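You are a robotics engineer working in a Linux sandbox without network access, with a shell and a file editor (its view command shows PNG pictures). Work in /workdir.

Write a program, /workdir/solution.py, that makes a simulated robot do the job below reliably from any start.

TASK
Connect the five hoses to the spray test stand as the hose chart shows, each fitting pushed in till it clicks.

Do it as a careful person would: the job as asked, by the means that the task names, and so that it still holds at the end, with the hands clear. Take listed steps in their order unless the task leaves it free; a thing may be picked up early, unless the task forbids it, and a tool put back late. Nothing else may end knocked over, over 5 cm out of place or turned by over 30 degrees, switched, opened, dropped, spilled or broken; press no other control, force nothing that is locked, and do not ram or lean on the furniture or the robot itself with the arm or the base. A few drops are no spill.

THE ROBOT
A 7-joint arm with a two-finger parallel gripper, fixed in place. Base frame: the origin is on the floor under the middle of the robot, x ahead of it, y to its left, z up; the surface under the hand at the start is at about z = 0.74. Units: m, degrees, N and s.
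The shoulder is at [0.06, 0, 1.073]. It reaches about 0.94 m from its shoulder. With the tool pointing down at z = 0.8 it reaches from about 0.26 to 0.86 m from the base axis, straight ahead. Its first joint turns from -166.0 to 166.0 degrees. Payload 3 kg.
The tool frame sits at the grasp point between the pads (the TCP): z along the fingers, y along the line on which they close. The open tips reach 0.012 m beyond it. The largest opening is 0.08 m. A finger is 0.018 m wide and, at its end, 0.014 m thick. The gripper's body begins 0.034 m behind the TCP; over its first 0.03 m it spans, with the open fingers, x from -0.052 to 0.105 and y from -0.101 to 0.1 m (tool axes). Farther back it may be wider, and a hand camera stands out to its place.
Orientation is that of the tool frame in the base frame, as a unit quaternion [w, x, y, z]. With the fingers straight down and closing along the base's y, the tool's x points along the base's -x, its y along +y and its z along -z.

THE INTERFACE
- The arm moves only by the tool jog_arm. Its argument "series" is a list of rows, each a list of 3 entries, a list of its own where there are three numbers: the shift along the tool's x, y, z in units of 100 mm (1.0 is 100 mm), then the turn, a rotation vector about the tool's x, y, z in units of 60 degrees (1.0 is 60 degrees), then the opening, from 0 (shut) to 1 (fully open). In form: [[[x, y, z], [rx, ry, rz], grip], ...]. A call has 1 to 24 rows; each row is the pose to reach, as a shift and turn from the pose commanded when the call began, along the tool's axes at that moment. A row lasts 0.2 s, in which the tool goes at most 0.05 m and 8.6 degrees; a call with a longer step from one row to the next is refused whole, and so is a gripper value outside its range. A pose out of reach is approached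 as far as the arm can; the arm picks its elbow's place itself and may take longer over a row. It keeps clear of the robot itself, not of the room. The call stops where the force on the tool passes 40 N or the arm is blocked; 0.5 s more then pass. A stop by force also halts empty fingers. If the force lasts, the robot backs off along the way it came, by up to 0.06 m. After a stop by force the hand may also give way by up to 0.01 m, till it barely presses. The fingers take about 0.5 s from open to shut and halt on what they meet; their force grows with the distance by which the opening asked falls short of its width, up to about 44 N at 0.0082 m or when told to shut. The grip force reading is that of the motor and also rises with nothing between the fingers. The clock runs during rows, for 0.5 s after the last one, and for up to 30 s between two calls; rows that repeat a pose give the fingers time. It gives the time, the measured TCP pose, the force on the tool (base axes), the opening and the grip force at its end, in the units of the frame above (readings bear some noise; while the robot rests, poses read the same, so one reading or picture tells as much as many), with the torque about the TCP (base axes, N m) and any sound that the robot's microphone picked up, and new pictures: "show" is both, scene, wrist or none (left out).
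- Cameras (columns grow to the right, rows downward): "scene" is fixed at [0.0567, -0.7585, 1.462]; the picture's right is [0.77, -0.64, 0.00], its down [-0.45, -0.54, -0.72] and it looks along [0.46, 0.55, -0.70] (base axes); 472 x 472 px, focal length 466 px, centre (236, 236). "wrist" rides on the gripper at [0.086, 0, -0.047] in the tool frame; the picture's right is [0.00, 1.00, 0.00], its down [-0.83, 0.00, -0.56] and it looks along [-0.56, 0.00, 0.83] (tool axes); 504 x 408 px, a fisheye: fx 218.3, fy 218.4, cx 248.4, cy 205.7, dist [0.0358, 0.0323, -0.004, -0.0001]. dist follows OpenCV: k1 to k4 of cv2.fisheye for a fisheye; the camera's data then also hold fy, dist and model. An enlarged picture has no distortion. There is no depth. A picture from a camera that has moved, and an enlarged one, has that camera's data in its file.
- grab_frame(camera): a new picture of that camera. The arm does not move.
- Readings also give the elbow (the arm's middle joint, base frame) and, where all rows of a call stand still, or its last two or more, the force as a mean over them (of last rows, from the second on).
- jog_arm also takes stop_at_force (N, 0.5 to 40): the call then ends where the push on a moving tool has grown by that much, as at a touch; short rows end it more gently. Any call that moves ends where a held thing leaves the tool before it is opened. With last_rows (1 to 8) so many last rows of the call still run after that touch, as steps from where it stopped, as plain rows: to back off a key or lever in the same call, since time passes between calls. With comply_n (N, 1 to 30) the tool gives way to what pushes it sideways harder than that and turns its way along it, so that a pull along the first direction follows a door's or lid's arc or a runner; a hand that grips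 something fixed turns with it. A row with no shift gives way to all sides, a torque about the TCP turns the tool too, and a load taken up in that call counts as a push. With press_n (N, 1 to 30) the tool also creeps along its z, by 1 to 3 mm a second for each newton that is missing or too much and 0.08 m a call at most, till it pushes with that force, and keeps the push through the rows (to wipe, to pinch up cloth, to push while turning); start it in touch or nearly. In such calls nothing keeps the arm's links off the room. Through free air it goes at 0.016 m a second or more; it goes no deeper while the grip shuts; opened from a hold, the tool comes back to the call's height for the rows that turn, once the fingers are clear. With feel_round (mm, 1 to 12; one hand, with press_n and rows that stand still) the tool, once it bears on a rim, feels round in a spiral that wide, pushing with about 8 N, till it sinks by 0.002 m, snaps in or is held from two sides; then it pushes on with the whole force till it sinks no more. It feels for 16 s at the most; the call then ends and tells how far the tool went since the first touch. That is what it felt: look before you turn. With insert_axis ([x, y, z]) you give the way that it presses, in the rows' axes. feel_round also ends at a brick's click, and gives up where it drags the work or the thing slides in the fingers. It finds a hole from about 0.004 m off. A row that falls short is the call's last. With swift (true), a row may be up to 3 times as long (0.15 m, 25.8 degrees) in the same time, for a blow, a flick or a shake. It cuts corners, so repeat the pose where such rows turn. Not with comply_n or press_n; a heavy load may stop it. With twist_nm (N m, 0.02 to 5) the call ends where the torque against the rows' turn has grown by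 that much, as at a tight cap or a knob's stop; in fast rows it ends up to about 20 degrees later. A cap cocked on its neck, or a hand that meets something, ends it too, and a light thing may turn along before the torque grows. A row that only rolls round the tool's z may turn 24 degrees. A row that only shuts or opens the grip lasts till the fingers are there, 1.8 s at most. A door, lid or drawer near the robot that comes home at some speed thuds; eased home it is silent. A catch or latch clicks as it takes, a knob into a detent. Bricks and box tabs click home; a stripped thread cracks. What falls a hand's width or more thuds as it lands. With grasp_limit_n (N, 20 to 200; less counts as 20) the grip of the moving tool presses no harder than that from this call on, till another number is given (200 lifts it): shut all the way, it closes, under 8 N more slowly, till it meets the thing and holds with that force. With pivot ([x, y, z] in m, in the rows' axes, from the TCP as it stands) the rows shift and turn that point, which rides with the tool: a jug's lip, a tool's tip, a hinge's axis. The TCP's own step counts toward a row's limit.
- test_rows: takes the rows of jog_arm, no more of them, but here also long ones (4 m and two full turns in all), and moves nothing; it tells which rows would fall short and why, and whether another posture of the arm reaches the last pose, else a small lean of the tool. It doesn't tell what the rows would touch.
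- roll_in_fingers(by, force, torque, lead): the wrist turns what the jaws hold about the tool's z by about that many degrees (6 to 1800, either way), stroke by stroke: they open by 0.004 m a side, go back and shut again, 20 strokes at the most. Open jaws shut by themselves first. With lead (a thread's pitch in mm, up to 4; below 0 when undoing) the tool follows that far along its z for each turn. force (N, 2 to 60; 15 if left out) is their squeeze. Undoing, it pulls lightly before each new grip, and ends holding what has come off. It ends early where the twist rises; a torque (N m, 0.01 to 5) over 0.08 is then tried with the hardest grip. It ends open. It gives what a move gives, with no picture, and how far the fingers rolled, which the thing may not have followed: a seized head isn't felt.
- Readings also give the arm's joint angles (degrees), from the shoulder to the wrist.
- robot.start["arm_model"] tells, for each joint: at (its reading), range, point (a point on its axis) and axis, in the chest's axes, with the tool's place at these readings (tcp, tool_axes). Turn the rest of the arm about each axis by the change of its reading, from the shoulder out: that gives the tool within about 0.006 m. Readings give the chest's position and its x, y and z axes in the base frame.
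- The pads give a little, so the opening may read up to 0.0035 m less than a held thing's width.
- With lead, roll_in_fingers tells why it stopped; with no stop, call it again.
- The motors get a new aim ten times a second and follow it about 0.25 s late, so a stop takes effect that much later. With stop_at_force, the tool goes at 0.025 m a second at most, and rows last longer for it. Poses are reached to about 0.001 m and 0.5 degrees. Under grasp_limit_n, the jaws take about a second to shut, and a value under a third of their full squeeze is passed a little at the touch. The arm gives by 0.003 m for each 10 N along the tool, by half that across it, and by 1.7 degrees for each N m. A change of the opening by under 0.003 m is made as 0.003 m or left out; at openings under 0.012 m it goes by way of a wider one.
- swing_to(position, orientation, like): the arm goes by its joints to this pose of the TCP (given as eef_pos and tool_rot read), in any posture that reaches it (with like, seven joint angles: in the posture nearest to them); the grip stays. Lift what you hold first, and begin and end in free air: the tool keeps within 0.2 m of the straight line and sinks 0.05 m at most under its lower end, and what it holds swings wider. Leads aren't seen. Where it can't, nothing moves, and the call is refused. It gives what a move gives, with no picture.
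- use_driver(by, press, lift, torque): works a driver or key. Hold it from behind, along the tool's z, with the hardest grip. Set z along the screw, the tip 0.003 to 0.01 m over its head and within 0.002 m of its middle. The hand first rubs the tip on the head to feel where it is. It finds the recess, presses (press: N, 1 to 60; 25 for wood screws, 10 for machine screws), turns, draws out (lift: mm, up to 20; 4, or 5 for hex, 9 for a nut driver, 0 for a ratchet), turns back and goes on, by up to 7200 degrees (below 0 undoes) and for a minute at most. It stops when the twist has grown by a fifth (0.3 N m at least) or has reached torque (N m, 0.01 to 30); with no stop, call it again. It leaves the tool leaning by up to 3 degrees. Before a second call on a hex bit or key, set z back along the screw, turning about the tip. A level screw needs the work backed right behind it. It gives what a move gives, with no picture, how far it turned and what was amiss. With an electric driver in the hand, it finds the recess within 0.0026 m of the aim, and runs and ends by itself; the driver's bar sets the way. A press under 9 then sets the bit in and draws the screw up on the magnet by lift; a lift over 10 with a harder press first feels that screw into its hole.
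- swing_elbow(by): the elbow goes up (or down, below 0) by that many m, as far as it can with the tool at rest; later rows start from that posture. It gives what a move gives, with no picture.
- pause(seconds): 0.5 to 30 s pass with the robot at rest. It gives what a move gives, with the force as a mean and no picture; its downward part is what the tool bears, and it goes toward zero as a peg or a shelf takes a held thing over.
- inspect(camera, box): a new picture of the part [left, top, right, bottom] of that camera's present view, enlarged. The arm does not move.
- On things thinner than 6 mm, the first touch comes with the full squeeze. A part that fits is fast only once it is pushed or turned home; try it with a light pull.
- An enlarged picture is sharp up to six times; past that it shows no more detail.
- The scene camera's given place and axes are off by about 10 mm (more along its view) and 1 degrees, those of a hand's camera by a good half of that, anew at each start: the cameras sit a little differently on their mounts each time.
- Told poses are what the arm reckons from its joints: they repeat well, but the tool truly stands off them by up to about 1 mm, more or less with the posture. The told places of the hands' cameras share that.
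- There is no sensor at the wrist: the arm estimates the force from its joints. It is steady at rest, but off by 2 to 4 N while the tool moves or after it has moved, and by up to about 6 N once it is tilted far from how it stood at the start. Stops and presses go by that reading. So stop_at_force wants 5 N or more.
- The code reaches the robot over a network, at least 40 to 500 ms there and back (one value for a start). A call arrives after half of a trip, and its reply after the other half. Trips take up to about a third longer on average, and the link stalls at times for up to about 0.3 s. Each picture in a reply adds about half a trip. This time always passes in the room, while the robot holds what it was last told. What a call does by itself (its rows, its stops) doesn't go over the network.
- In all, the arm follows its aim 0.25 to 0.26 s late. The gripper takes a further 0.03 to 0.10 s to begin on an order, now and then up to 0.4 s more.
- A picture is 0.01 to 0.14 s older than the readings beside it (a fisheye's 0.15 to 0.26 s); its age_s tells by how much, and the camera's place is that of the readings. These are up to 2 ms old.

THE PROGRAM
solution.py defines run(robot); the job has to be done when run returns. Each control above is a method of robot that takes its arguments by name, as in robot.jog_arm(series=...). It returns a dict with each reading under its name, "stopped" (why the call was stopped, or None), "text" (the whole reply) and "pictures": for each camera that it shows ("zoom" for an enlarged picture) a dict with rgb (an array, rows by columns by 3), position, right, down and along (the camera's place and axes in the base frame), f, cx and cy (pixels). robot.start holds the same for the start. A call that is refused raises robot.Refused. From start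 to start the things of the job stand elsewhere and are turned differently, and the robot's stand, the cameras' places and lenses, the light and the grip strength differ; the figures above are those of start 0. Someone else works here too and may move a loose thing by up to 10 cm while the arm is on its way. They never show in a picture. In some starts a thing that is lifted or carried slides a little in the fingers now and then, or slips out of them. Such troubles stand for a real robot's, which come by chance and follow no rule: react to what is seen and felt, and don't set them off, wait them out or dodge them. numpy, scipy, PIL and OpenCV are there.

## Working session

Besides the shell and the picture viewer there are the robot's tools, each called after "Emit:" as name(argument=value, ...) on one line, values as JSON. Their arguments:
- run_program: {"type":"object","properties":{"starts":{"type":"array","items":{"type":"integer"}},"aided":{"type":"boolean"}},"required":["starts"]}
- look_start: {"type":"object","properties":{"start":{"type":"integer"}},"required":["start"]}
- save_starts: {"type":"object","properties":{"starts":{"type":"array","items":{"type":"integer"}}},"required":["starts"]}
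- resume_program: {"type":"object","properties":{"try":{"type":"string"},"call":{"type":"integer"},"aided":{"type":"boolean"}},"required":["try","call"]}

Start 0 reads:
clock: 0.0
eef_pos: [0.4091, 0.0753, 1.0441]
tool_rot: [-0.001, 0.0, 1.0, 0.0]
force: [0.0, 0.0, 0.0]
moment: [0.0, 0.0, 0.0]
width: 0.08
grasp_force: 0.0
joint angles: [12.1, -32.5, 0.1, 154.4, 0.0, 58.3, 12.1]
elbow: [-0.038, -0.0211, 1.384]
chest position: [0.0001, -0.0001, 1.0731]
chest axes: [[1.0, 0.0, 0.0], [0.0, 1.0, 0.0], [0.0, 0.0, 1.0]]
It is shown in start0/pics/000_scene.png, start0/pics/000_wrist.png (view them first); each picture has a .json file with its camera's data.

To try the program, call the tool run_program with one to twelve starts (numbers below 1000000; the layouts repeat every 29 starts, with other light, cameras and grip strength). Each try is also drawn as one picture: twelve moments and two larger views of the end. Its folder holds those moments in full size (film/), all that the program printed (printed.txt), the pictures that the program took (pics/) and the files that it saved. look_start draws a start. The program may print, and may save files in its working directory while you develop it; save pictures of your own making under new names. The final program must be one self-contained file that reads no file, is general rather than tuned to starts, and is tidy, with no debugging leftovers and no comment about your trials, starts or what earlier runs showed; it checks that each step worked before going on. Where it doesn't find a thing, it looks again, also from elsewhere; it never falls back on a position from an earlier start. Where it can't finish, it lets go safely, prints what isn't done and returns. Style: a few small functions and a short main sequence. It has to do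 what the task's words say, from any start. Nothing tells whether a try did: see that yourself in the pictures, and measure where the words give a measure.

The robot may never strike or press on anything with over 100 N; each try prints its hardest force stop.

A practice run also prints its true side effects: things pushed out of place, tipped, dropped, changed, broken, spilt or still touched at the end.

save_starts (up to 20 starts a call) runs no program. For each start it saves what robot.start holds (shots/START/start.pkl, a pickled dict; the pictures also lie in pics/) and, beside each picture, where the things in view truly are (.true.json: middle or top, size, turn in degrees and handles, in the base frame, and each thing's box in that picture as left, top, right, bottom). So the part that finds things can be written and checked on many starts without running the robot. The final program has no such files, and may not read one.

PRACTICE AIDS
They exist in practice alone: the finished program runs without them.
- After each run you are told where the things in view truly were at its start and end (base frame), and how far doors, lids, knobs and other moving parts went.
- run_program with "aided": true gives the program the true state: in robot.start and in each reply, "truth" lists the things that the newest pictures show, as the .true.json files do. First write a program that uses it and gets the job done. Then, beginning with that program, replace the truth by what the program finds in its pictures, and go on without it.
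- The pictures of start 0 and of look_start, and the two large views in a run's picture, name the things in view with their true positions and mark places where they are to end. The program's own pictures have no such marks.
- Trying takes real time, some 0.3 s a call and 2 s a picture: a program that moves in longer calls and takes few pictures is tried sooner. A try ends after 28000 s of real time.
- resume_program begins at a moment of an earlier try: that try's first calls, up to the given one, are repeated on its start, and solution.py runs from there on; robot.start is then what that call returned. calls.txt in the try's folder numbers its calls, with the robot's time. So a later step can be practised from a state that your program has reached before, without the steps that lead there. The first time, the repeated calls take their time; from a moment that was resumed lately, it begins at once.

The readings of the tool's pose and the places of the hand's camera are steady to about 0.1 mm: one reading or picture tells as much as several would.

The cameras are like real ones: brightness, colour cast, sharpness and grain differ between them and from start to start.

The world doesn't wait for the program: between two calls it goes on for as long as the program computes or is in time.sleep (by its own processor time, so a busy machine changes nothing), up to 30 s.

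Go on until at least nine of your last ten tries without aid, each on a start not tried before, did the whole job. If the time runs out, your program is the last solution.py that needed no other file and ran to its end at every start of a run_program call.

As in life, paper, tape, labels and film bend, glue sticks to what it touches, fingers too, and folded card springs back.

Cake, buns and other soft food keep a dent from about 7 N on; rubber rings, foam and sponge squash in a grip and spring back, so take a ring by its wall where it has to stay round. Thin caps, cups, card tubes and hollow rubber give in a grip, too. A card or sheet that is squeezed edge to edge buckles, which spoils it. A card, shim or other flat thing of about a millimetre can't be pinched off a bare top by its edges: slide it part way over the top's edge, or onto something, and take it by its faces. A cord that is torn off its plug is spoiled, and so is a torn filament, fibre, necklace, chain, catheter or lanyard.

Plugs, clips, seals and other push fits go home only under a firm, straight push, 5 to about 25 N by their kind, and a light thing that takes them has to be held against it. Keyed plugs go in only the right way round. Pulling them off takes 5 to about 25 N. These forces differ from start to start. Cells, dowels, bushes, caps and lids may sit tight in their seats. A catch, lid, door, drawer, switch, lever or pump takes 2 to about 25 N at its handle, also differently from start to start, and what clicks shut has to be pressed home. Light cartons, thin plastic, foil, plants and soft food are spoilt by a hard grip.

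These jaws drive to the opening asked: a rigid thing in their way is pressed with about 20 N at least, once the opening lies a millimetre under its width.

```bash
cd /workdir; ls -laR . | head -50; cat start0/pics/*.json; nproc; free -g; python3 -V; pip list 2>/dev/null
```

```text
.:
total 16
drwxr-xr-x  4 agent agent 4096 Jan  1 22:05 .
drwxr-xr-x 22 root  root  4096 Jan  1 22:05 ..
drwxr-xr-x  2 agent agent 4096 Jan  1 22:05 pics
drwxr-xr-x  3 agent agent 4096 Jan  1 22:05 start0

./pics:
total 8
drwxr-xr-x 2 agent agent 4096 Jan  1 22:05 .
drwxr-xr-x 4 agent agent 4096 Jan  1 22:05 ..

./start0:
total 12
drwxr-xr-x 3 agent agent 4096 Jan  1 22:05 .
drwxr-xr-x 4 agent agent 4096 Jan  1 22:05 ..
drwxr-xr-x 2 agent agent 4096 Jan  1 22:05 pics

./start0/pics:
total 652
drwxr-xr-x 2 agent agent   4096 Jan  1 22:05 .
drwxr-xr-x 3 agent agent   4096 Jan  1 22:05 ..
-rw-r--r-- 1 agent agent    196 Jan  1  1970 000_scene.json
-rw-r--r-- 1 agent agent 371218 Jan  1  1970 000_scene.png
-rw-r--r-- 1 agent agent    270 Jan  1  1970 000_wrist.json
-rw-r--r-- 1 agent agent 276475 Jan  1  1970 000_wrist.png
{"position": [0.0567, -0.7585, 1.462], "right": [0.7686, -0.6397, 0.0], "down": [-0.4456, -0.5354, -0.7175], "along": [0.459, 0.5514, -0.6966], "f": 466.5, "cx": 236.0, "cy": 236.0, "age_s": 0.07}{"position": [0.3231, 0.0766, 1.0909], "right": [-0.0015, 1.0, -0.0005], "down": [0.8278, 0.0015, 0.561], "along": [0.561, 0.0004, -0.8278], "f": 218.3, "cx": 248.4, "cy": 205.7, "fy": 218.4, "dist": [0.0358, 0.0323, -0.004, -0.0001], "model": "fisheye", "age_s": 0.229}2
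               total        used        free      shared  buff/cache   available
Mem:               3           0           3           0           0           3
Swap:              0           0           0
Python 3.13.15
```

View /workdir/start0/pics/000_scene.png

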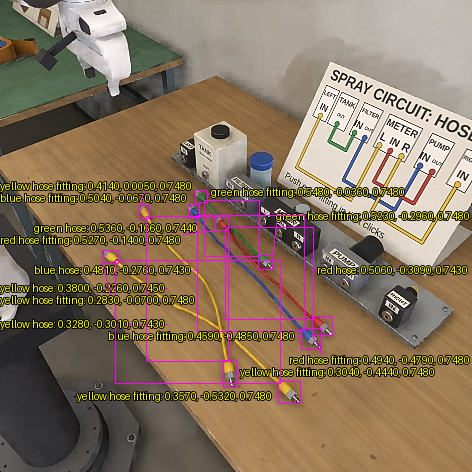

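View /workdir/start0/pics/000_wrist.png

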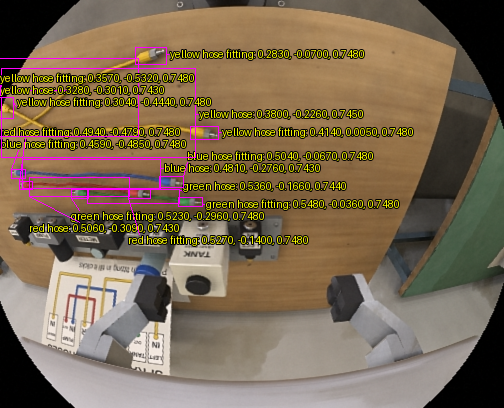

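Emit:
save_starts(starts=[0,1,2,3,4,5,6,7,8,9,10,11,12,13,14,15,16,17,18,19])

```text
shots/0: start.pkl, pics/000_scene.true.json, pics/000_wrist.true.json
shots/1: start.pkl, pics/000_scene.true.json, pics/000_wrist.true.json
shots/2: start.pkl, pics/000_scene.true.json, pics/000_wrist.true.json
shots/3: start.pkl, pics/000_scene.true.json, pics/000_wrist.true.json
shots/4: start.pkl, pics/000_scene.true.json, pics/000_wrist.true.json
shots/5: start.pkl, pics/000_scene.true.json, pics/000_wrist.true.json
shots/6: start.pkl, pics/000_scene.true.json, pics/000_wrist.true.json
shots/7: start.pkl, pics/000_scene.true.json, pics/000_wrist.true.json
shots/8: start.pkl, pics/000_scene.true.json, pics/000_wrist.true.json
shots/9: start.pkl, pics/000_scene.true.json, pics/000_wrist.true.json
shots/10: start.pkl, pics/000_scene.true.json, pics/000_wrist.true.json
shots/11: start.pkl, pics/000_scene.true.json, pics/000_wrist.true.json
shots/12: start.pkl, pics/000_scene.true.json, pics/000_wrist.true.json
shots/13: start.pkl, pics/000_scene.true.json, pics/000_wrist.true.json
shots/14: start.pkl, pics/000_scene.true.json, pics/000_wrist.true.json
shots/15: start.pkl, pics/000_scene.true.json, pics/000_wrist.true.json
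shots/16: start.pkl, pics/000_scene.true.json, pics/000_wrist.true.json
shots/17: start.pkl, pics/000_scene.true.json, pics/000_wrist.true.json
shots/18: start.pkl, pics/000_scene.true.json, pics/000_wrist.true.json
shots/19: start.pkl, pics/000_scene.true.json, pics/000_wrist.true.json
```

Emit:
save_starts(starts=[20,21,22,23,24,25,26,27,28,29,30,31])

```text
shots/20: start.pkl, pics/000_scene.true.json, pics/000_wrist.true.json
shots/21: start.pkl, pics/000_scene.true.json, pics/000_wrist.true.json
shots/22: start.pkl, pics/000_scene.true.json, pics/000_wrist.true.json
shots/23: start.pkl, pics/000_scene.true.json, pics/000_wrist.true.json
shots/24: start.pkl, pics/000_scene.true.json, pics/000_wrist.true.json
shots/25: start.pkl, pics/000_scene.true.json, pics/000_wrist.true.json
shots/26: start.pkl, pics/000_scene.true.json, pics/000_wrist.true.json
shots/27: start.pkl, pics/000_scene.true.json, pics/000_wrist.true.json
shots/28: start.pkl, pics/000_scene.true.json, pics/000_wrist.true.json
shots/29: start.pkl, pics/000_scene.true.json, pics/000_wrist.true.json
shots/30: start.pkl, pics/000_scene.true.json, pics/000_wrist.true.json
shots/31: start.pkl, pics/000_scene.true.json, pics/000_wrist.true.json
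```

Emit:
look_start(start=1)

```text
clock: 0.0
eef_pos: [0.368, -0.2489, 1.1069]
tool_rot: [-0.001, 0.0, 1.0, 0.0]
force: [0.0, 0.0, 0.0]
moment: [0.0, 0.0, 0.0]
width: 0.08
grasp_force: 0.1
joint angles: [-22.8, -29.2, -14.3, 141.5, -7.5, 67.2, -32.4]
elbow: [-0.0261, 0.014, 1.3881]
chest position: [0.0001, 0.0, 1.073]
chest axes: [[1.0, 0.0, 0.0], [0.0, 1.0, 0.0], [0.0, 0.0, 1.0]]
pictures: runs/003_start1/pics/000_scene.png, runs/003_start1/pics/000_wrist.png
```

```bash
cd /workdir; mkdir -p tmp; python3 -c "
import cv2, numpy as np
for g in range(3):
    ims=[cv2.imread(f'shots/{i}/pics/000_scene.png') for i in range(g*12,min(32,g*12+12))]
    print([i.shape for i in ims])
    ims=[cv2.resize(i,(472,472)) for i in ims]
    while len(ims)<12: ims.append(np.zeros_like(ims[0]))
    cv2.imwrite(f'tmp/m{g}.png',np.vstack([np.hstack(ims[r*4:r*4+4]) for r in range(3)]))
"
```

```text
[(472, 472, 3), (472, 472, 3), (472, 472, 3), (472, 472, 3), (472, 472, 3), (472, 472, 3), (472, 472, 3), (472, 472, 3), (472, 472, 3), (472, 472, 3), (472, 472, 3), (472, 472, 3)]
[(472, 472, 3), (472, 472, 3), (472, 472, 3), (472, 472, 3), (472, 472, 3), (472, 472, 3), (472, 472, 3), (472, 472, 3), (472, 472, 3), (472, 472, 3), (472, 472, 3), (472, 472, 3)]
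[(472, 472, 3), (472, 472, 3), (472, 472, 3), (472, 472, 3), (472, 472, 3), (472, 472, 3), (472, 472, 3), (472, 472, 3)]
```

View /workdir/tmp/m0.png

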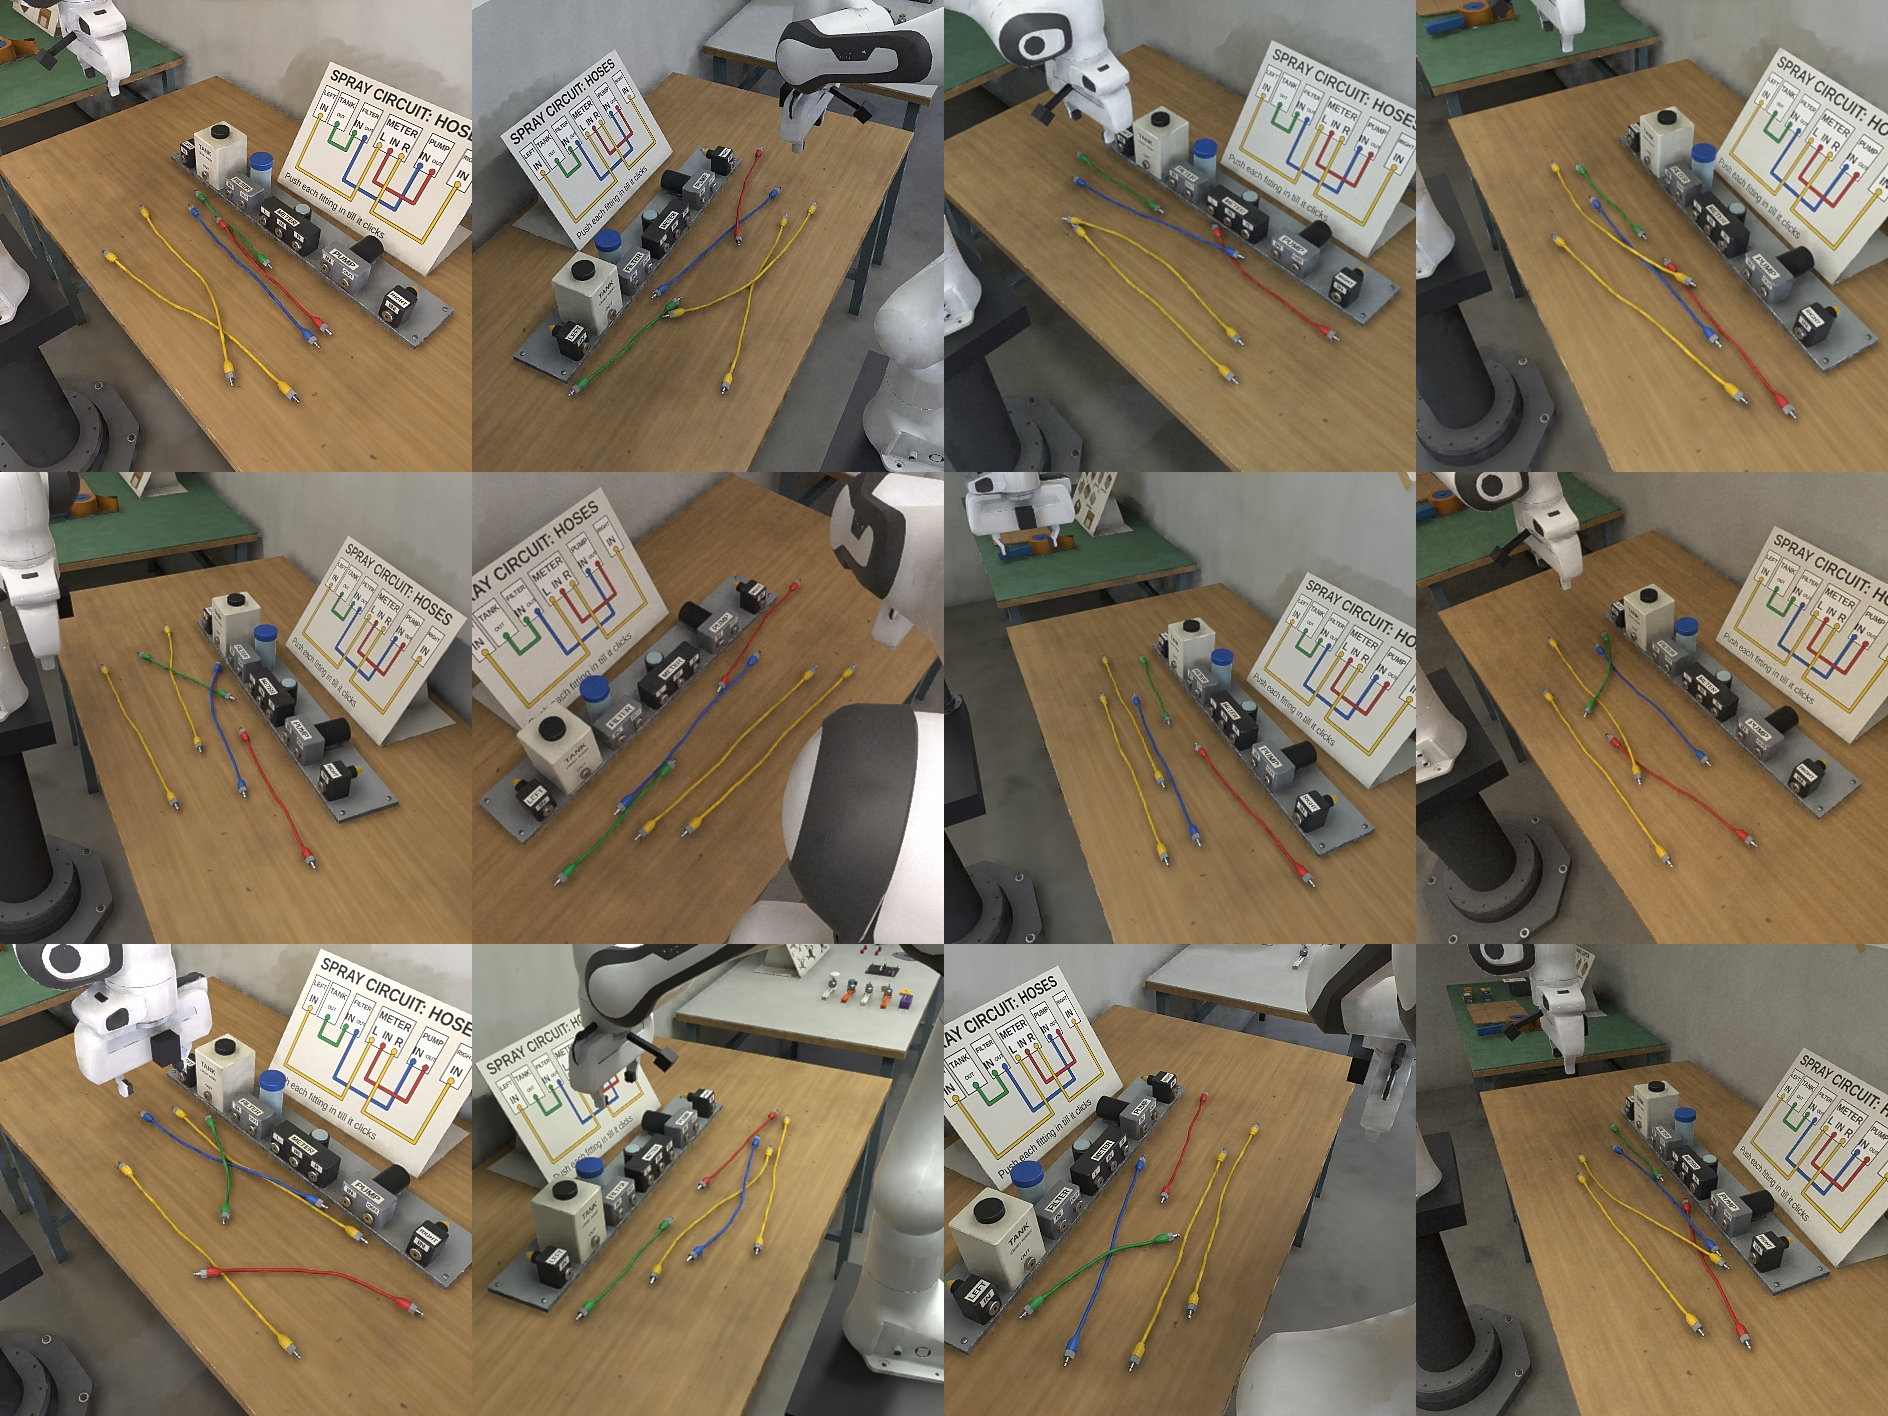

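View /workdir/tmp/m1.png

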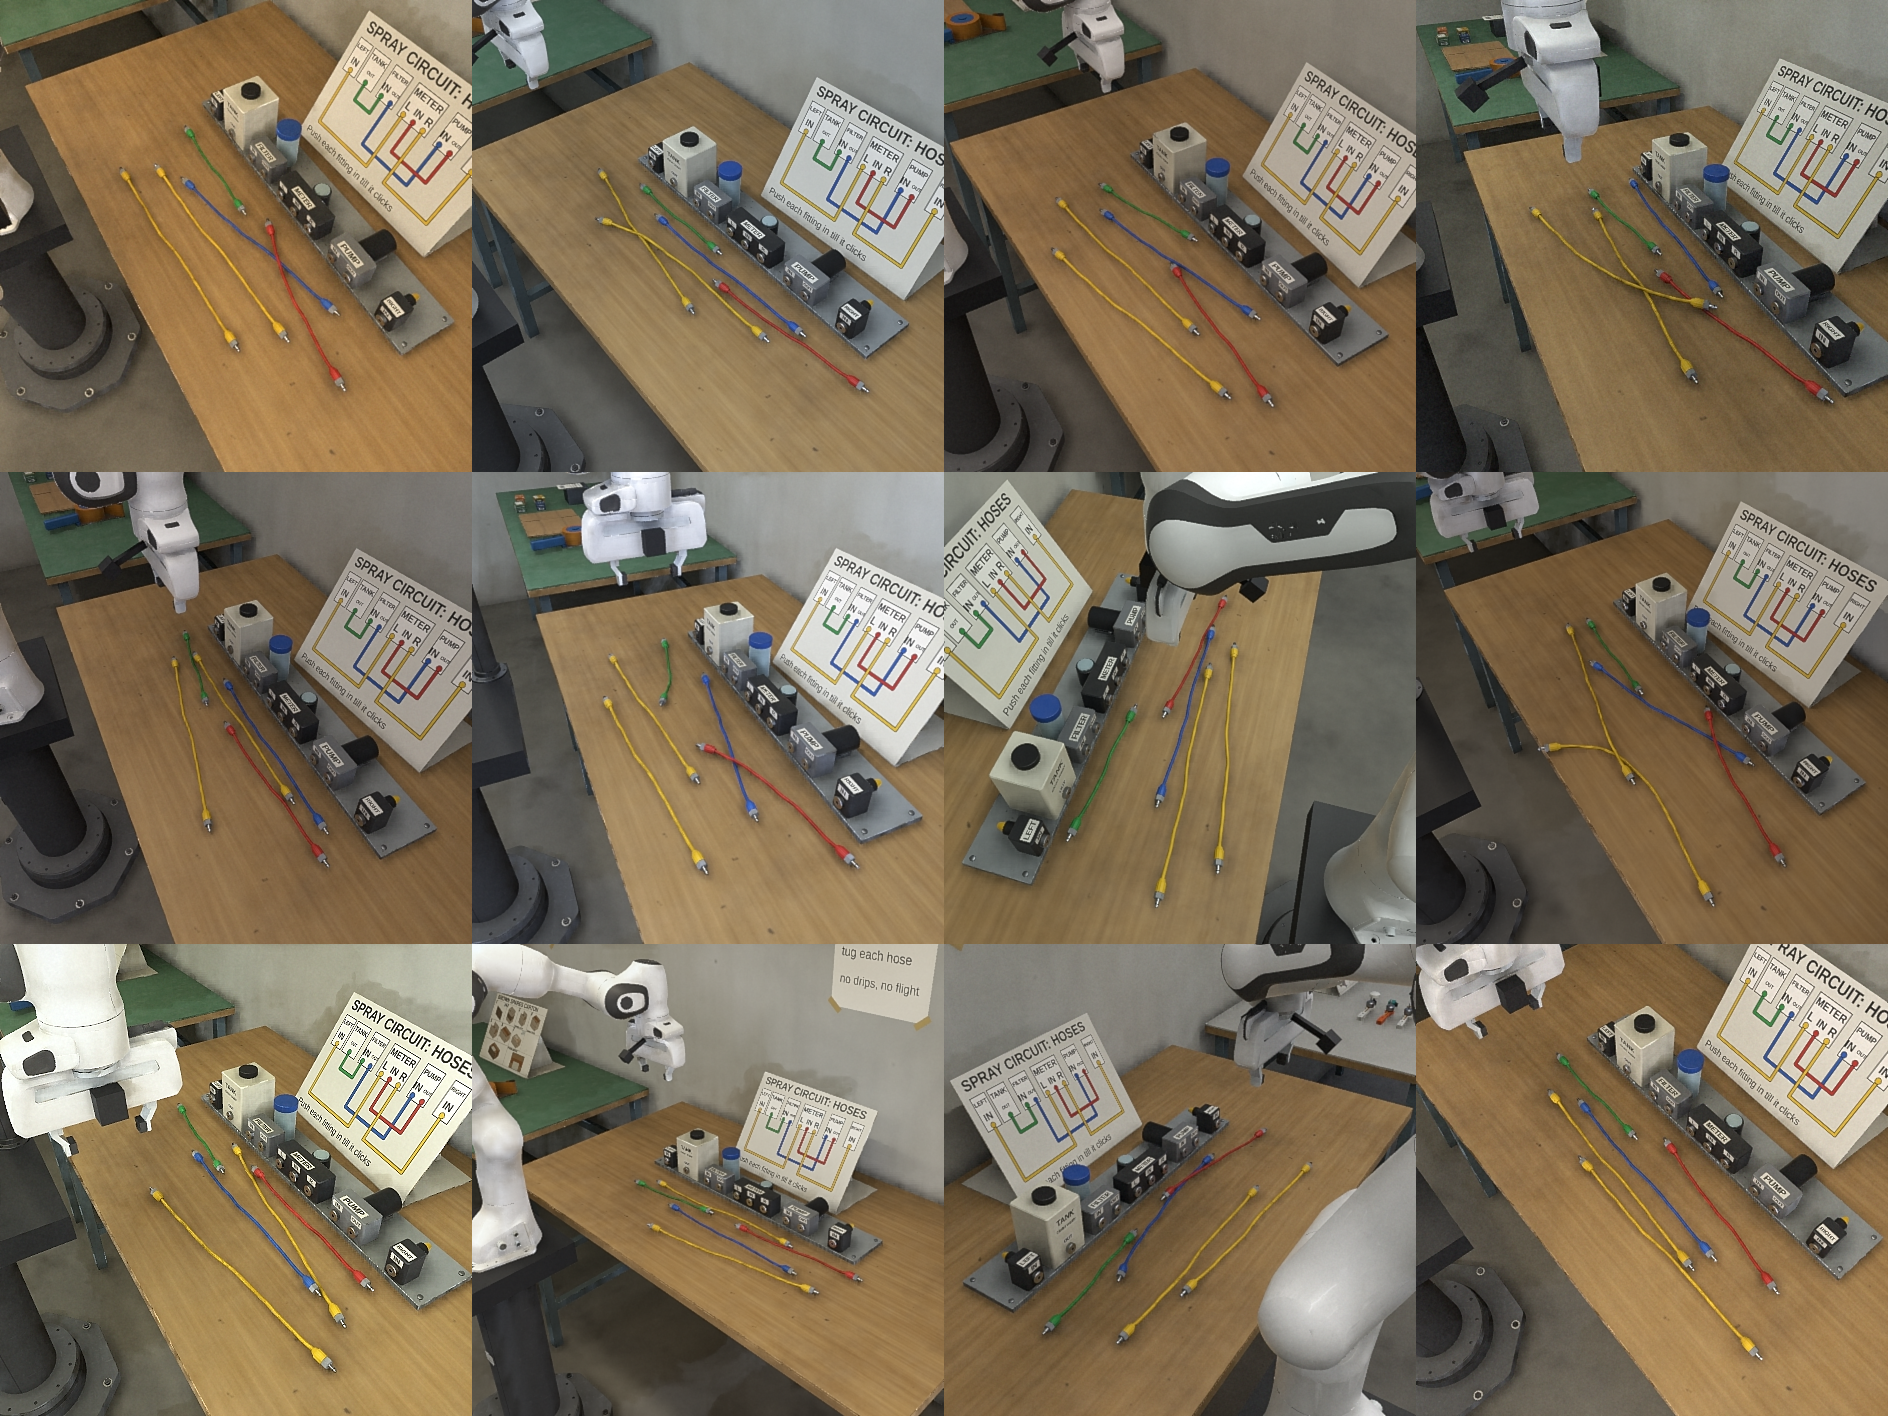

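View /workdir/tmp/m2.png

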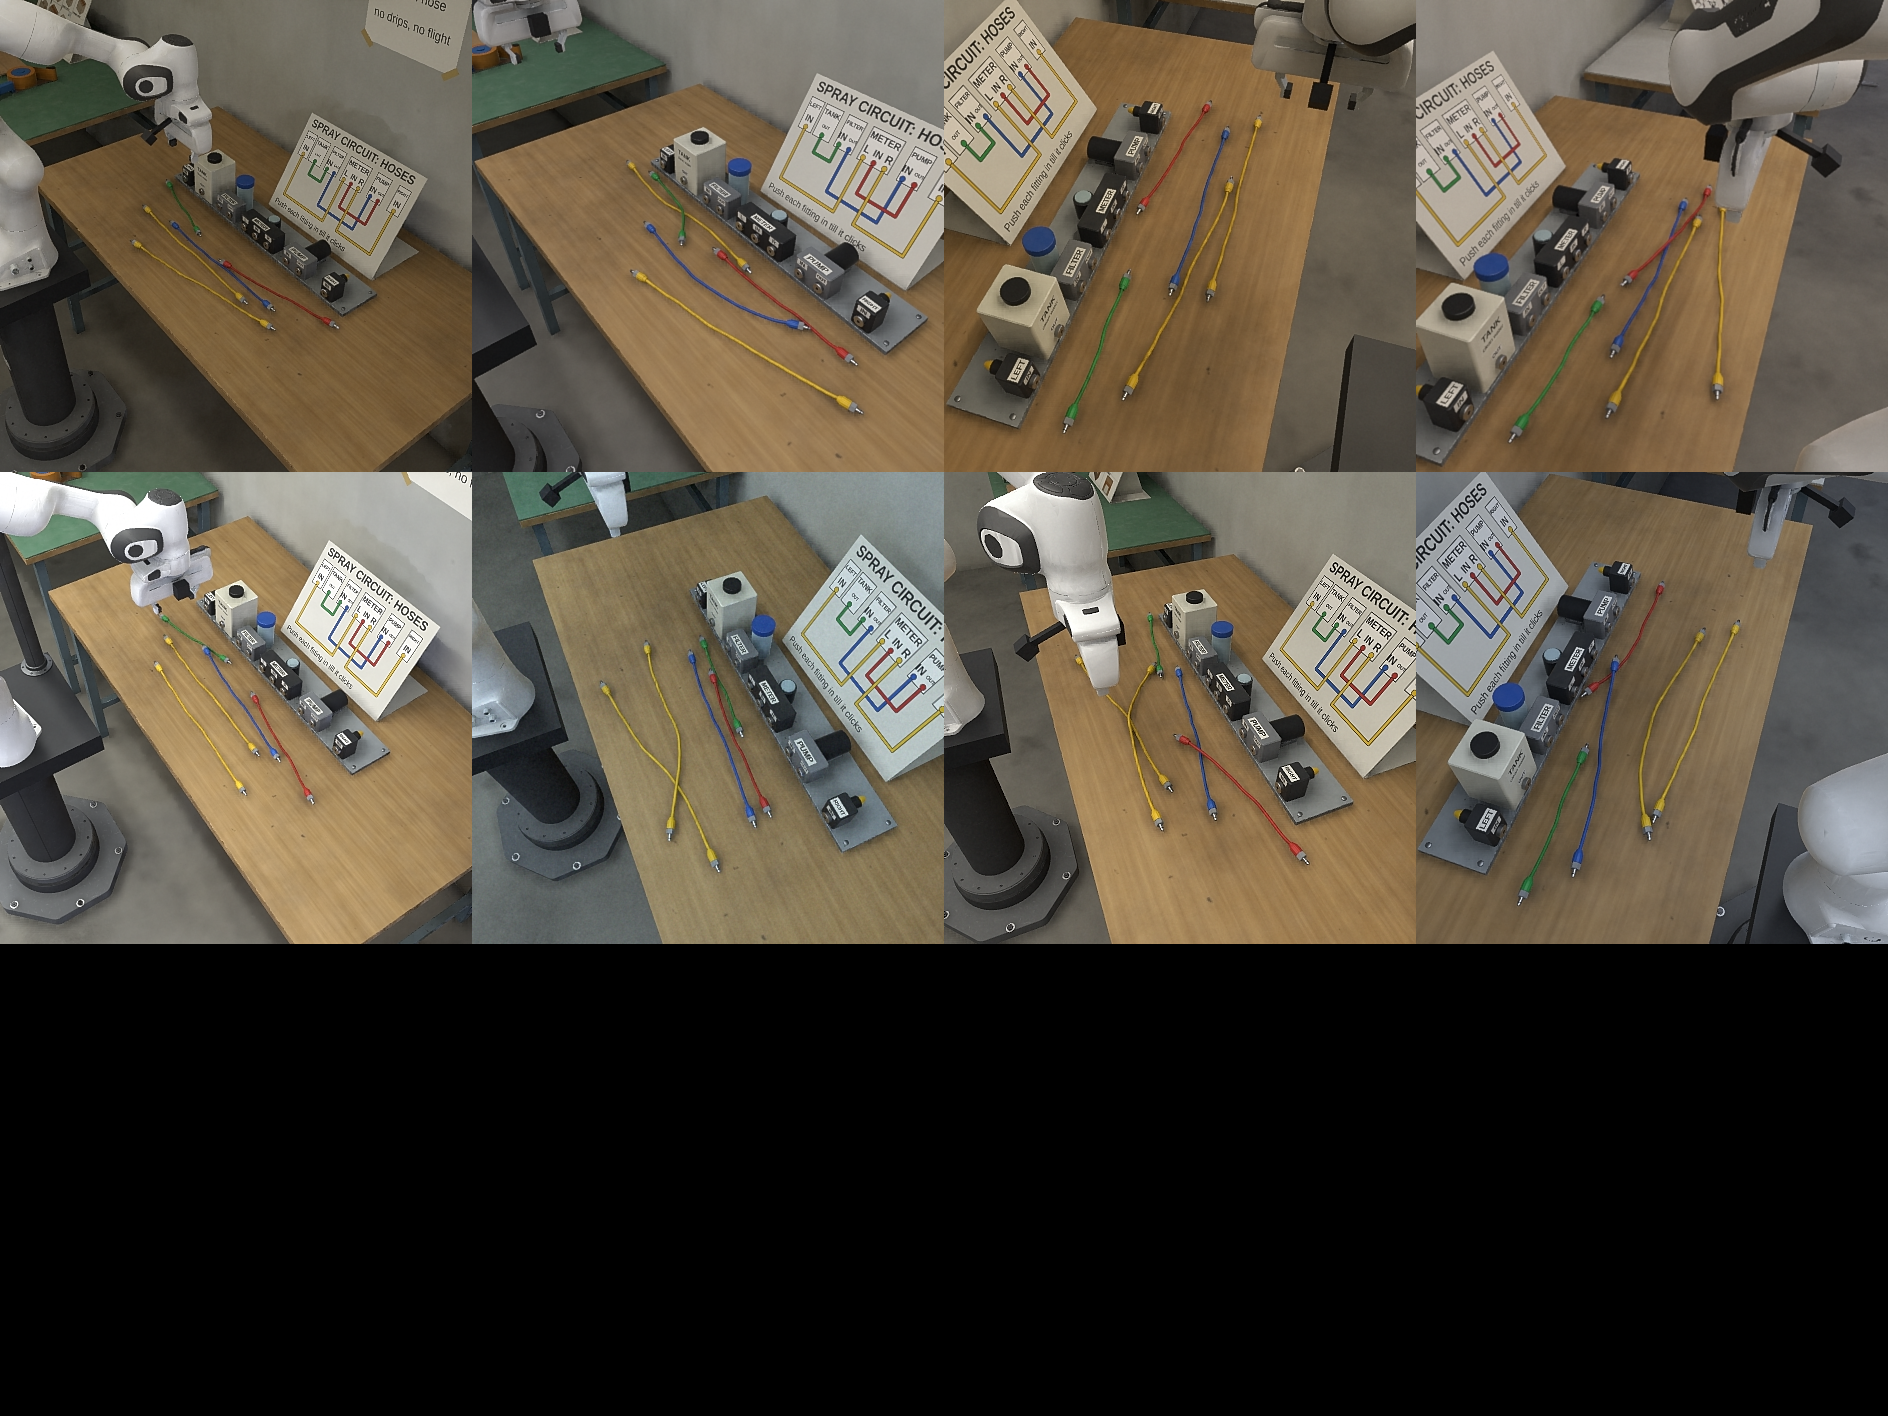

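```bash
cd /workdir; python3 -c "
import pickle, json, numpy as np
from scipy.spatial.transform import Rotation as R
np.set_printoptions(precision=3,suppress=True,linewidth=200)
for i in range(32):
    d=pickle.load(open(f'shots/{i}/start.pkl','rb'))
    q=d['tool_rot']; Rm=R.from_quat([q[1],q[2],q[3],q[0]]).as_matrix()
    w=d['pictures']['wrist']
    t=json.load(open(f'shots/{i}/pics/000_scene.true.json'))
    F=np.array([x['centre'] for x in t['things'] if 'fitting' in x['name']])
    print(i,d['eef_pos'],q,d['chest position'],'cam',Rm.T@(w['position']-d['eef_pos']),Rm.T@w['along'],w['f'],w['cx'],w['cy'],w['rgb'].shape,len(F),F.min(0),F.max(0), set(x['name'] for x in t['things'] if 'hose' not in x['name']))
"
```

```text
0 [0.4091, 0.0753, 1.0441] [-0.001, 0.0, 1.0, 0.0] [0.0001, -0.0001, 1.0731] cam [ 0.086  0.001 -0.047] [-0.563  0.     0.827] 218.3 248.4 205.7 (408, 504, 3) 10 [ 0.283 -0.532  0.748] [0.548 0.005 0.748] set()
1 [0.368, -0.2489, 1.1069] [-0.001, 0.0, 1.0, 0.0] [0.0001, 0.0, 1.073] cam [ 0.086  0.001 -0.046] [-0.563  0.001  0.827] 218.3 248.4 205.7 (408, 504, 3) 10 [ 0.372 -0.62   0.748] [0.61  0.195 0.749] set()
2 [0.3936, -0.0946, 1.0332] [0.0, 0.002, 1.0, 0.0] [0.0001, 0.0002, 1.0732] cam [ 0.086  0.001 -0.047] [-0.562  0.002  0.827] 218.3 248.4 205.7 (408, 504, 3) 10 [ 0.329 -0.583  0.748] [0.568 0.15  0.753] set()
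3 [0.4169, 0.0274, 1.0955] [0.002, 0.0, 1.0, 0.003] [-0.0001, 0.0001, 1.0729] cam [ 0.086  0.001 -0.047] [-0.561 -0.002  0.828] 218.3 248.4 205.7 (408, 504, 3) 10 [ 0.314 -0.634  0.748] [0.493 0.108 0.753] set()
4 [0.1639, -0.3889, 1.0815] [0.0, 0.0, 1.0, 0.0] [-0.0001, -0.0, 1.073] cam [ 0.086  0.001 -0.047] [-0.563  0.001  0.827] 218.3 248.4 205.7 (408, 504, 3) 10 [ 0.31  -0.669  0.748] [0.562 0.136 0.748] set()
5 [0.2402, -0.4393, 1.0802] [0.0, 0.0, 1.0, 0.0] [0.0001, 0.0002, 1.073] cam [ 0.086  0.001 -0.046] [-0.563 -0.001  0.826] 218.3 248.4 205.7 (408, 504, 3) 10 [ 0.343 -0.724  0.748] [0.574 0.087 0.748] set()
6 [-0.1085, 0.4453, 1.1133] [0.0, 0.0, 1.0, 0.0] [0.0001, -0.0001, 1.0729] cam [ 0.086  0.002 -0.046] [-0.562 -0.     0.827] 218.3 248.4 205.7 (408, 504, 3) 10 [-0.182  0.494  0.748] [0.586 0.692 0.748] set()
7 [0.4152, 0.0053, 1.0222] [0.0, -0.001, 1.0, 0.0] [-0.0001, 0.0001, 1.0729] cam [ 0.086  0.002 -0.046] [-0.563 -0.001  0.827] 218.3 248.4 205.7 (408, 504, 3) 10 [ 0.311 -0.564  0.748] [0.543 0.129 0.749] set()
8 [0.2249, 0.4566, 1.0355] [0.0, 0.0, 1.0, 0.0] [0.0001, -0.0, 1.073] cam [ 0.086  0.001 -0.047] [-0.564  0.001  0.826] 218.3 248.4 205.7 (408, 504, 3) 10 [-0.003  0.412  0.748] [0.648 0.661 0.748] set()
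9 [0.5518, -0.0271, 1.0646] [0.0, 0.001, 1.0, 0.0] [0.0001, 0.0001, 1.0731] cam [ 0.086  0.001 -0.046] [-0.561  0.001  0.828] 218.3 248.4 205.7 (408, 504, 3) 10 [ 0.319 -0.575  0.748] [0.528 0.171 0.748] set()
10 [0.1502, -0.4443, 1.0231] [-0.001, -0.002, 1.0, 0.001] [0.0, -0.0001, 1.0731] cam [ 0.086  0.001 -0.046] [-0.563 -0.001  0.826] 218.3 248.4 205.7 (408, 504, 3) 10 [ 0.324 -0.753  0.748] [ 0.554 -0.07   0.748] set()
11 [0.4217, -0.1225, 1.0278] [0.0, 0.0, 1.0, 0.0] [0.0, -0.0001, 1.0731] cam [ 0.086  0.001 -0.046] [-0.563 -0.001  0.826] 218.3 248.4 205.7 (408, 504, 3) 10 [ 0.429 -0.668  0.748] [0.61  0.046 0.749] set()
12 [0.0692, -0.4299, 1.1154] [0.0, 0.0, 1.0, 0.0] [0.0002, -0.0001, 1.073] cam [ 0.086  0.001 -0.046] [-0.561  0.001  0.827] 218.3 248.4 205.7 (408, 504, 3) 10 [ 0.325 -0.694  0.748] [ 0.531 -0.027  0.748] set()
13 [0.3865, 0.1388, 1.095] [0.0, 0.0, 1.0, 0.0] [0.0, 0.0, 1.0732] cam [ 0.086  0.001 -0.047] [-0.562  0.001  0.827] 218.3 248.4 205.7 (408, 504, 3) 10 [ 0.448 -0.645  0.748] [0.591 0.153 0.748] set()
14 [0.4629, -0.0093, 1.0492] [0.0, 0.0, 1.0, 0.0] [-0.0001, -0.0002, 1.0729] cam [ 0.086  0.001 -0.046] [-0.561  0.     0.828] 218.3 248.4 205.7 (408, 504, 3) 10 [ 0.283 -0.649  0.748] [0.545 0.013 0.748] set()
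15 [0.3433, -0.3426, 1.087] [0.0, 0.0, 1.0, 0.0] [-0.0, -0.0001, 1.0731] cam [ 0.086  0.001 -0.046] [-0.563  0.001  0.827] 218.3 248.4 205.7 (408, 504, 3) 10 [ 0.365 -0.597  0.748] [0.607 0.077 0.754] set()
16 [0.4075, -0.2501, 1.0637] [0.001, 0.0, 1.0, 0.001] [-0.0001, 0.0002, 1.0727] cam [ 0.086  0.001 -0.047] [-0.561 -0.001  0.828] 218.3 248.4 205.7 (408, 504, 3) 10 [ 0.346 -0.667  0.748] [0.535 0.035 0.748] set()
17 [0.2003, 0.4922, 1.0758] [0.0, 0.0, 1.0, 0.001] [0.0001, -0.0001, 1.073] cam [ 0.086  0.001 -0.046] [-0.562  0.001  0.827] 218.3 248.4 205.7 (408, 504, 3) 10 [-0.12   0.406  0.748] [0.63  0.648 0.748] set()
18 [0.4231, -0.1823, 1.0854] [0.0, 0.0, 1.0, 0.0] [0.0, 0.0001, 1.073] cam [ 0.086  0.001 -0.046] [-0.563 -0.001  0.827] 218.3 248.4 205.7 (408, 504, 3) 10 [ 0.303 -0.586  0.748] [0.557 0.102 0.748] set()
19 [-0.181, 0.4602, 1.024] [0.0, 0.0, 1.0, -0.001] [0.0, -0.0001, 1.0729] cam [ 0.086  0.001 -0.046] [-0.562  0.001  0.827] 218.3 248.4 205.7 (408, 504, 3) 10 [-0.158  0.38   0.748] [0.581 0.711 0.748] set()
20 [0.412, 0.2649, 1.0699] [0.0, 0.0, 1.0, 0.0] [0.0001, -0.0002, 1.0728] cam [ 0.086  0.001 -0.046] [-0.562  0.001  0.827] 218.3 248.4 205.7 (408, 504, 3) 10 [-0.073  0.384  0.748] [0.661 0.599 0.748] set()
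21 [0.4934, -0.1122, 1.1176] [0.0, 0.0, 1.0, 0.0] [-0.0, 0.0, 1.073] cam [ 0.086  0.001 -0.047] [-0.562  0.     0.827] 218.3 248.4 205.7 (408, 504, 3) 10 [ 0.347 -0.746  0.748] [ 0.541 -0.024  0.748] set()
22 [0.3254, -0.3598, 1.1094] [0.0, 0.0, 1.0, 0.0] [0.0001, -0.0002, 1.073] cam [ 0.086  0.001 -0.047] [-0.562  0.002  0.827] 218.3 248.4 205.7 (408, 504, 3) 10 [ 0.338 -0.713  0.748] [0.548 0.034 0.749] set()
23 [0.0944, 0.4451, 1.0916] [0.0, 0.0, 1.0, 0.0] [-0.0001, -0.0001, 1.0728] cam [ 0.086  0.001 -0.046] [-0.563 -0.     0.827] 218.3 248.4 205.7 (408, 504, 3) 10 [-0.08   0.481  0.748] [0.651 0.639 0.748] set()
24 [0.4298, -0.2115, 1.0586] [-0.001, -0.001, 1.0, -0.001] [-0.0002, 0.0, 1.0729] cam [ 0.086  0.001 -0.047] [-0.562  0.001  0.827] 218.3 248.4 205.7 (408, 504, 3) 10 [ 0.317 -0.667  0.748] [0.549 0.072 0.748] set()
25 [-0.1739, 0.4657, 1.0895] [0.001, 0.0, 1.0, -0.001] [-0.0001, -0.0, 1.073] cam [ 0.086  0.001 -0.046] [-0.56   0.     0.828] 218.3 248.4 205.7 (408, 504, 3) 10 [-0.167  0.441  0.748] [0.642 0.658 0.748] set()
26 [0.3217, 0.3632, 1.0854] [0.0, 0.0, 1.0, 0.0] [-0.0002, -0.0, 1.073] cam [ 0.086  0.001 -0.047] [-0.562  0.001  0.827] 218.3 248.4 205.7 (408, 504, 3) 10 [-0.109  0.471  0.748] [0.662 0.654 0.748] set()
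27 [0.2875, -0.3394, 1.0415] [-0.001, 0.0, 1.0, -0.001] [0.0002, 0.0002, 1.073] cam [ 0.086  0.001 -0.047] [-0.564  0.003  0.826] 218.3 248.4 205.7 (408, 504, 3) 10 [ 0.271 -0.756  0.748] [ 0.517 -0.085  0.748] set()
28 [0.1356, 0.4776, 1.0552] [0.0, -0.001, 1.0, -0.001] [0.0001, 0.0001, 1.073] cam [ 0.086  0.002 -0.047] [-0.563  0.001  0.826] 218.3 248.4 205.7 (408, 504, 3) 10 [-0.138  0.432  0.748] [0.609 0.631 0.748] set()
29 [0.401, 0.0872, 1.0649] [-0.001, 0.0, 1.0, 0.0] [-0.0001, 0.0, 1.0729] cam [ 0.086  0.001 -0.047] [-0.562  0.001  0.827] 218.3 248.4 205.7 (408, 504, 3) 10 [ 0.283 -0.532  0.748] [0.548 0.005 0.748] set()
30 [0.3541, -0.3317, 1.0122] [0.0, 0.0, 1.0, 0.0] [0.0001, -0.0, 1.0731] cam [ 0.086  0.001 -0.047] [-0.562 -0.001  0.827] 218.3 248.4 205.7 (408, 504, 3) 10 [ 0.372 -0.62   0.748] [0.61  0.195 0.749] set()
31 [0.2951, -0.3756, 1.084] [0.0, 0.0, 1.0, 0.0] [0.0002, -0.0, 1.0732] cam [ 0.086  0.001 -0.047] [-0.562  0.001  0.827] 218.3 248.4 205.7 (408, 504, 3) 10 [ 0.329 -0.583  0.748] [0.568 0.15  0.753] set()
```

```bash
cd /workdir; mkdir -p dev; cat > dev/base.py <<'EOF'
import numpy as np, pickle, cv2, time, os
from scipy.spatial.transform import Rotation as Rot, Slerp
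np.set_printoptions(precision=4,suppress=True,linewidth=200)
def qmat(q): return Rot.from_quat([q[1],q[2],q[3],q[0]]).as_matrix()
def toolR(heading, tilt=0.0):
    """heading: direction (deg) of tool -x; tilt>0: fingers lean toward heading"""
    return Rot.from_euler('z',heading,degrees=True).as_matrix()@Rot.from_euler('y',-tilt,degrees=True).as_matrix()@np.diag([-1.,1,-1])
class Arm:
    def __init__(s,robot):
        s.r=robot; s.last=robot.start
        s.p=np.array(s.last['eef_pos']); s.R=qmat(s.last['tool_rot']); s.g=1.0 if s.last['width']>0.07 else 0.0
        s.log=[]
    def go(s,p=None,R=None,g=None,step=0.045,turn=8,hold=0,**kw):
        p=s.p if p is None else np.array(p,float); R=s.R if R is None else R; g=s.g if g is None else g
        while True:
            d=s.R.T@(p-s.p); rv=Rot.from_matrix(s.R.T@R).as_rotvec(degrees=True)
            n=max(1,int(np.ceil(max(np.linalg.norm(d)/step,np.linalg.norm(rv)/turn))))
            m=min(n,24-hold)
            rows=[[list(d*(i/n)*10),list(rv*(i/n)/60),g] for i in range(1,m+1)]
            rows+=[rows[-1]]*hold
            s.last=s.r.jog_arm(series=rows,**(kw if m==n else {k:v for k,v in kw.items() if k!='show'}))
            s.g=g
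            if s.last['stopped']:
                print('stopped',s.last['stopped'])
                s.p=np.array(s.last['eef_pos']); s.R=qmat(s.last['tool_rot']); return s.last
            s.p=s.p+s.R@d*(m/n); s.R=s.R@Rot.from_rotvec(rv*m/n,degrees=True).as_matrix()
            if m==n: return s.last
    def snap(s,tag,cam='wrist',box=None):
        r=s.r.grab_frame(camera=cam) if box is None else s.r.inspect(camera=cam,box=box)
        s.log.append((tag,r,s.last))
        return r
    def save(s,name='log.pkl'): pickle.dump(s.log,open(name,'wb'))
EOF
cat > dev/e1.py <<'EOF'
def run(robot):
    print(os.getcwd(), os.listdir('.'))
    a=Arm(robot)
    r=a.snap('hand','scene',[0,0,160,160]); print(r['text']); print({k:v for k,v in r['pictures']['zoom'].items() if k!='rgb'})
    a.snap('stand1','scene',[160,110,320,270])
    a.snap('stand2','scene',[300,200,460,360])
    for y in (0.0,-0.12,-0.24,-0.36,-0.48):
        t=time.time()
        r=a.go([0.50,y,0.87],toolR(0),hold=1); print(r['text'],time.time()-t)
        t=time.time()
        a.snap('w'); print(time.time()-t); t=time.time()
        r=a.snap('z','wrist',[168,110,328,270]); print(time.time()-t)
    print(r['text']); print({k:v for k,v in r['pictures']['zoom'].items() if k!='rgb'},r['pictures']['zoom']['rgb'].shape)
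    a.snap('sc','scene')
    a.save()
EOF
cat dev/base.py dev/e1.py > solution.py
```

```text
(no output)
```

Emit:
run_program(starts=[0], aided=true)

```text
start 0: the program ran to its end; ended at 9 s after 19 calls; force stops 0; side effects: none; picture: runs/004_start0/film.png
truly, at the start (base frame, m): green hose middle [0.536, -0.166, 0.744]; green hose fitting middle [0.548, -0.036, 0.748], turned -130.0 degrees; green hose fitting middle [0.523, -0.296, 0.748], turned -170.0 degrees; blue hose middle [0.481, -0.276, 0.743]; blue hose fitting middle [0.504, -0.067, 0.748], turned -179.0 degrees; blue hose fitting middle [0.459, -0.485, 0.748], turned -177.0 degrees; red hose middle [0.506, -0.309, 0.743]; red hose fitting middle [0.527, -0.14, 0.748], turned -9.0 degrees; red hose fitting middle [0.494, -0.479, 0.748], turned -176.0 degrees; yellow hose middle [0.38, -0.226, 0.745]; yellow hose fitting middle [0.414, 0.005, 0.748], turned 176.0 degrees; yellow hose fitting middle [0.304, -0.444, 0.748], turned -118.0 degrees; yellow hose middle [0.328, -0.301, 0.743]; yellow hose fitting middle [0.283, -0.07, 0.748], turned -163.0 degrees; yellow hose fitting middle [0.357, -0.532, 0.748], turned -161.0 degrees
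truly, at the end (base frame, m): green hose middle [0.536, -0.166, 0.744]; green hose fitting middle [0.548, -0.036, 0.748], turned -130.0 degrees; green hose fitting middle [0.523, -0.296, 0.748], turned -170.0 degrees; blue hose middle [0.481, -0.276, 0.743]; blue hose fitting middle [0.504, -0.067, 0.748], turned -179.0 degrees; blue hose fitting middle [0.459, -0.485, 0.748], turned -177.0 degrees; red hose middle [0.506, -0.309, 0.743]; red hose fitting middle [0.527, -0.14, 0.748], turned -9.0 degrees; red hose fitting middle [0.494, -0.479, 0.748], turned -176.0 degrees; yellow hose middle [0.38, -0.226, 0.745]; yellow hose fitting middle [0.414, 0.005, 0.748], turned 176.0 degrees; yellow hose fitting middle [0.304, -0.444, 0.748], turned -118.0 degrees; yellow hose middle [0.328, -0.301, 0.743]; yellow hose fitting middle [0.283, -0.07, 0.748], turned -163.0 degrees; yellow hose fitting middle [0.357, -0.532, 0.748], turned -161.0 degrees; hose chart middle [0.834, -0.316, 0.873], turned -88.0 degrees
0, -0.9]
elbow: [0.165, 0.0027, 1.3821]
joints allow a turn about the tool's z of: [120.0, -210.0]
chest position: [0.0001, -0.0001, 1.0731]
chest axes: [[1.0, 0.0, 0.0], [0.0, 1.0, 0.0], [0.0, 0.0, 1.0]] 0.9024407863616943
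0.5969321727752686
0.5328755378723145
clock: 3.6
eef_pos: [0.5004, -0.1203, 0.8706]
tool_rot: [-0.001, 0.0, 1.0, 0.001]
force: [1.6, -0.2, -0.7]
moment: [-0.11, 0.26, 0.04]
width: 0.08
grasp_force: 0.1
joint angles: [-1.8, 6.3, -13.1, 145.9, 3.1, 28.1, -17.6]
elbow: [0.1741, -0.022, 1.3781]
joints allow a turn about the tool's z of: [140.0, -190.0]
chest position: [0.0002, -0.0001, 1.0731]
chest axes: [[1.0, -0.0001, -0.0001], [0.0001, 1.0, 0.0], [0.0001, 0.0, 1.0]] 0.8733479976654053
0.6011853218078613
0.5215761661529541
clock: 5.2
eef_pos: [0.4997, -0.2404, 0.8703]
tool_rot: [-0.001, 0.0, 1.0, 0.001]
force: [0.1, 0.1, -1.1]
moment: [-0.01, -0.05, -0.14]
width: 0.08
grasp_force: 0.2
joint angles: [-11.1, 12.5, -16.9, 137.2, 7.0, 31.2, -33.7]
elbow: [0.1978, -0.0518, 1.3639]
joints allow a turn about the tool's z of: [190.0, -180.0]
chest position: [0.0001, -0.0001, 1.0731]
chest axes: [[1.0, -0.0001, 0.0], [0.0001, 1.0, 0.0], [0.0, 0.0, 1.0]] 0.7106049060821533
0.6955175399780273
0.5640981197357178
clock: 6.7
eef_pos: [0.5, -0.3601, 0.8701]
tool_rot: [-0.001, 0.0, 1.0, 0.001]
force: [0.7, -0.3, -0.6]
moment: [0.0, 0.12, -0.05]
width: 0.08
grasp_force: 0.0
joint angles: [-21.1, 21.8, -18.1, 123.2, 11.1, 36.8, -46.9]
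elbow: [0.2281, -0.0921, 1.3369]
joints allow a turn about the tool's z of: [190.0, -210.0]
chest position: [0.0001, -0.0001, 1.0731]
chest axes: [[1.0, -0.0001, 0.0], [0.0001, 1.0, 0.0], [0.0, 0.0, 1.0]] 0.7219853401184082
0.5804429054260254
0.5521800518035889
clock: 8.4
eef_pos: [0.4998, -0.4799, 0.8708]
tool_rot: [-0.001, 0.0, 1.0, 0.001]
force: [0.7, -0.4, 0.6]
moment: [0.06, 0.23, -0.09]
width: 0.08
grasp_force: 0.0
joint angles: [-31.3, 33.4, -17.8, 103.8, 13.7, 45.0, -56.1]
elbow: [0.252, -0.146, 1.2931]
joints allow a turn about the tool's z of: [200.0, -190.0]
chest position: [0.0001, -0.0001, 1.0731]
chest axes: [[1.0, -0.0001, 0.0], [0.0001, 1.0, 0.0], [0.0, 0.0, 1.0]] 0.7867100238800049
0.6088824272155762
0.5243704319000244
2.85 times; it has an f, cx and cy of its own
{'position': array([ 0.4137, -0.4787,  0.9174]), 'right': array([-0.0016,  1.    ,  0.0011]), 'down': array([0.8277, 0.0007, 0.5611]), 'along': array([ 0.5611,  0.0018, -0.8277]), 'f': 622.0, 'cx': 253.2, 'cy': 304.4, 'age_s': 0.236} (504, 504, 3)
```

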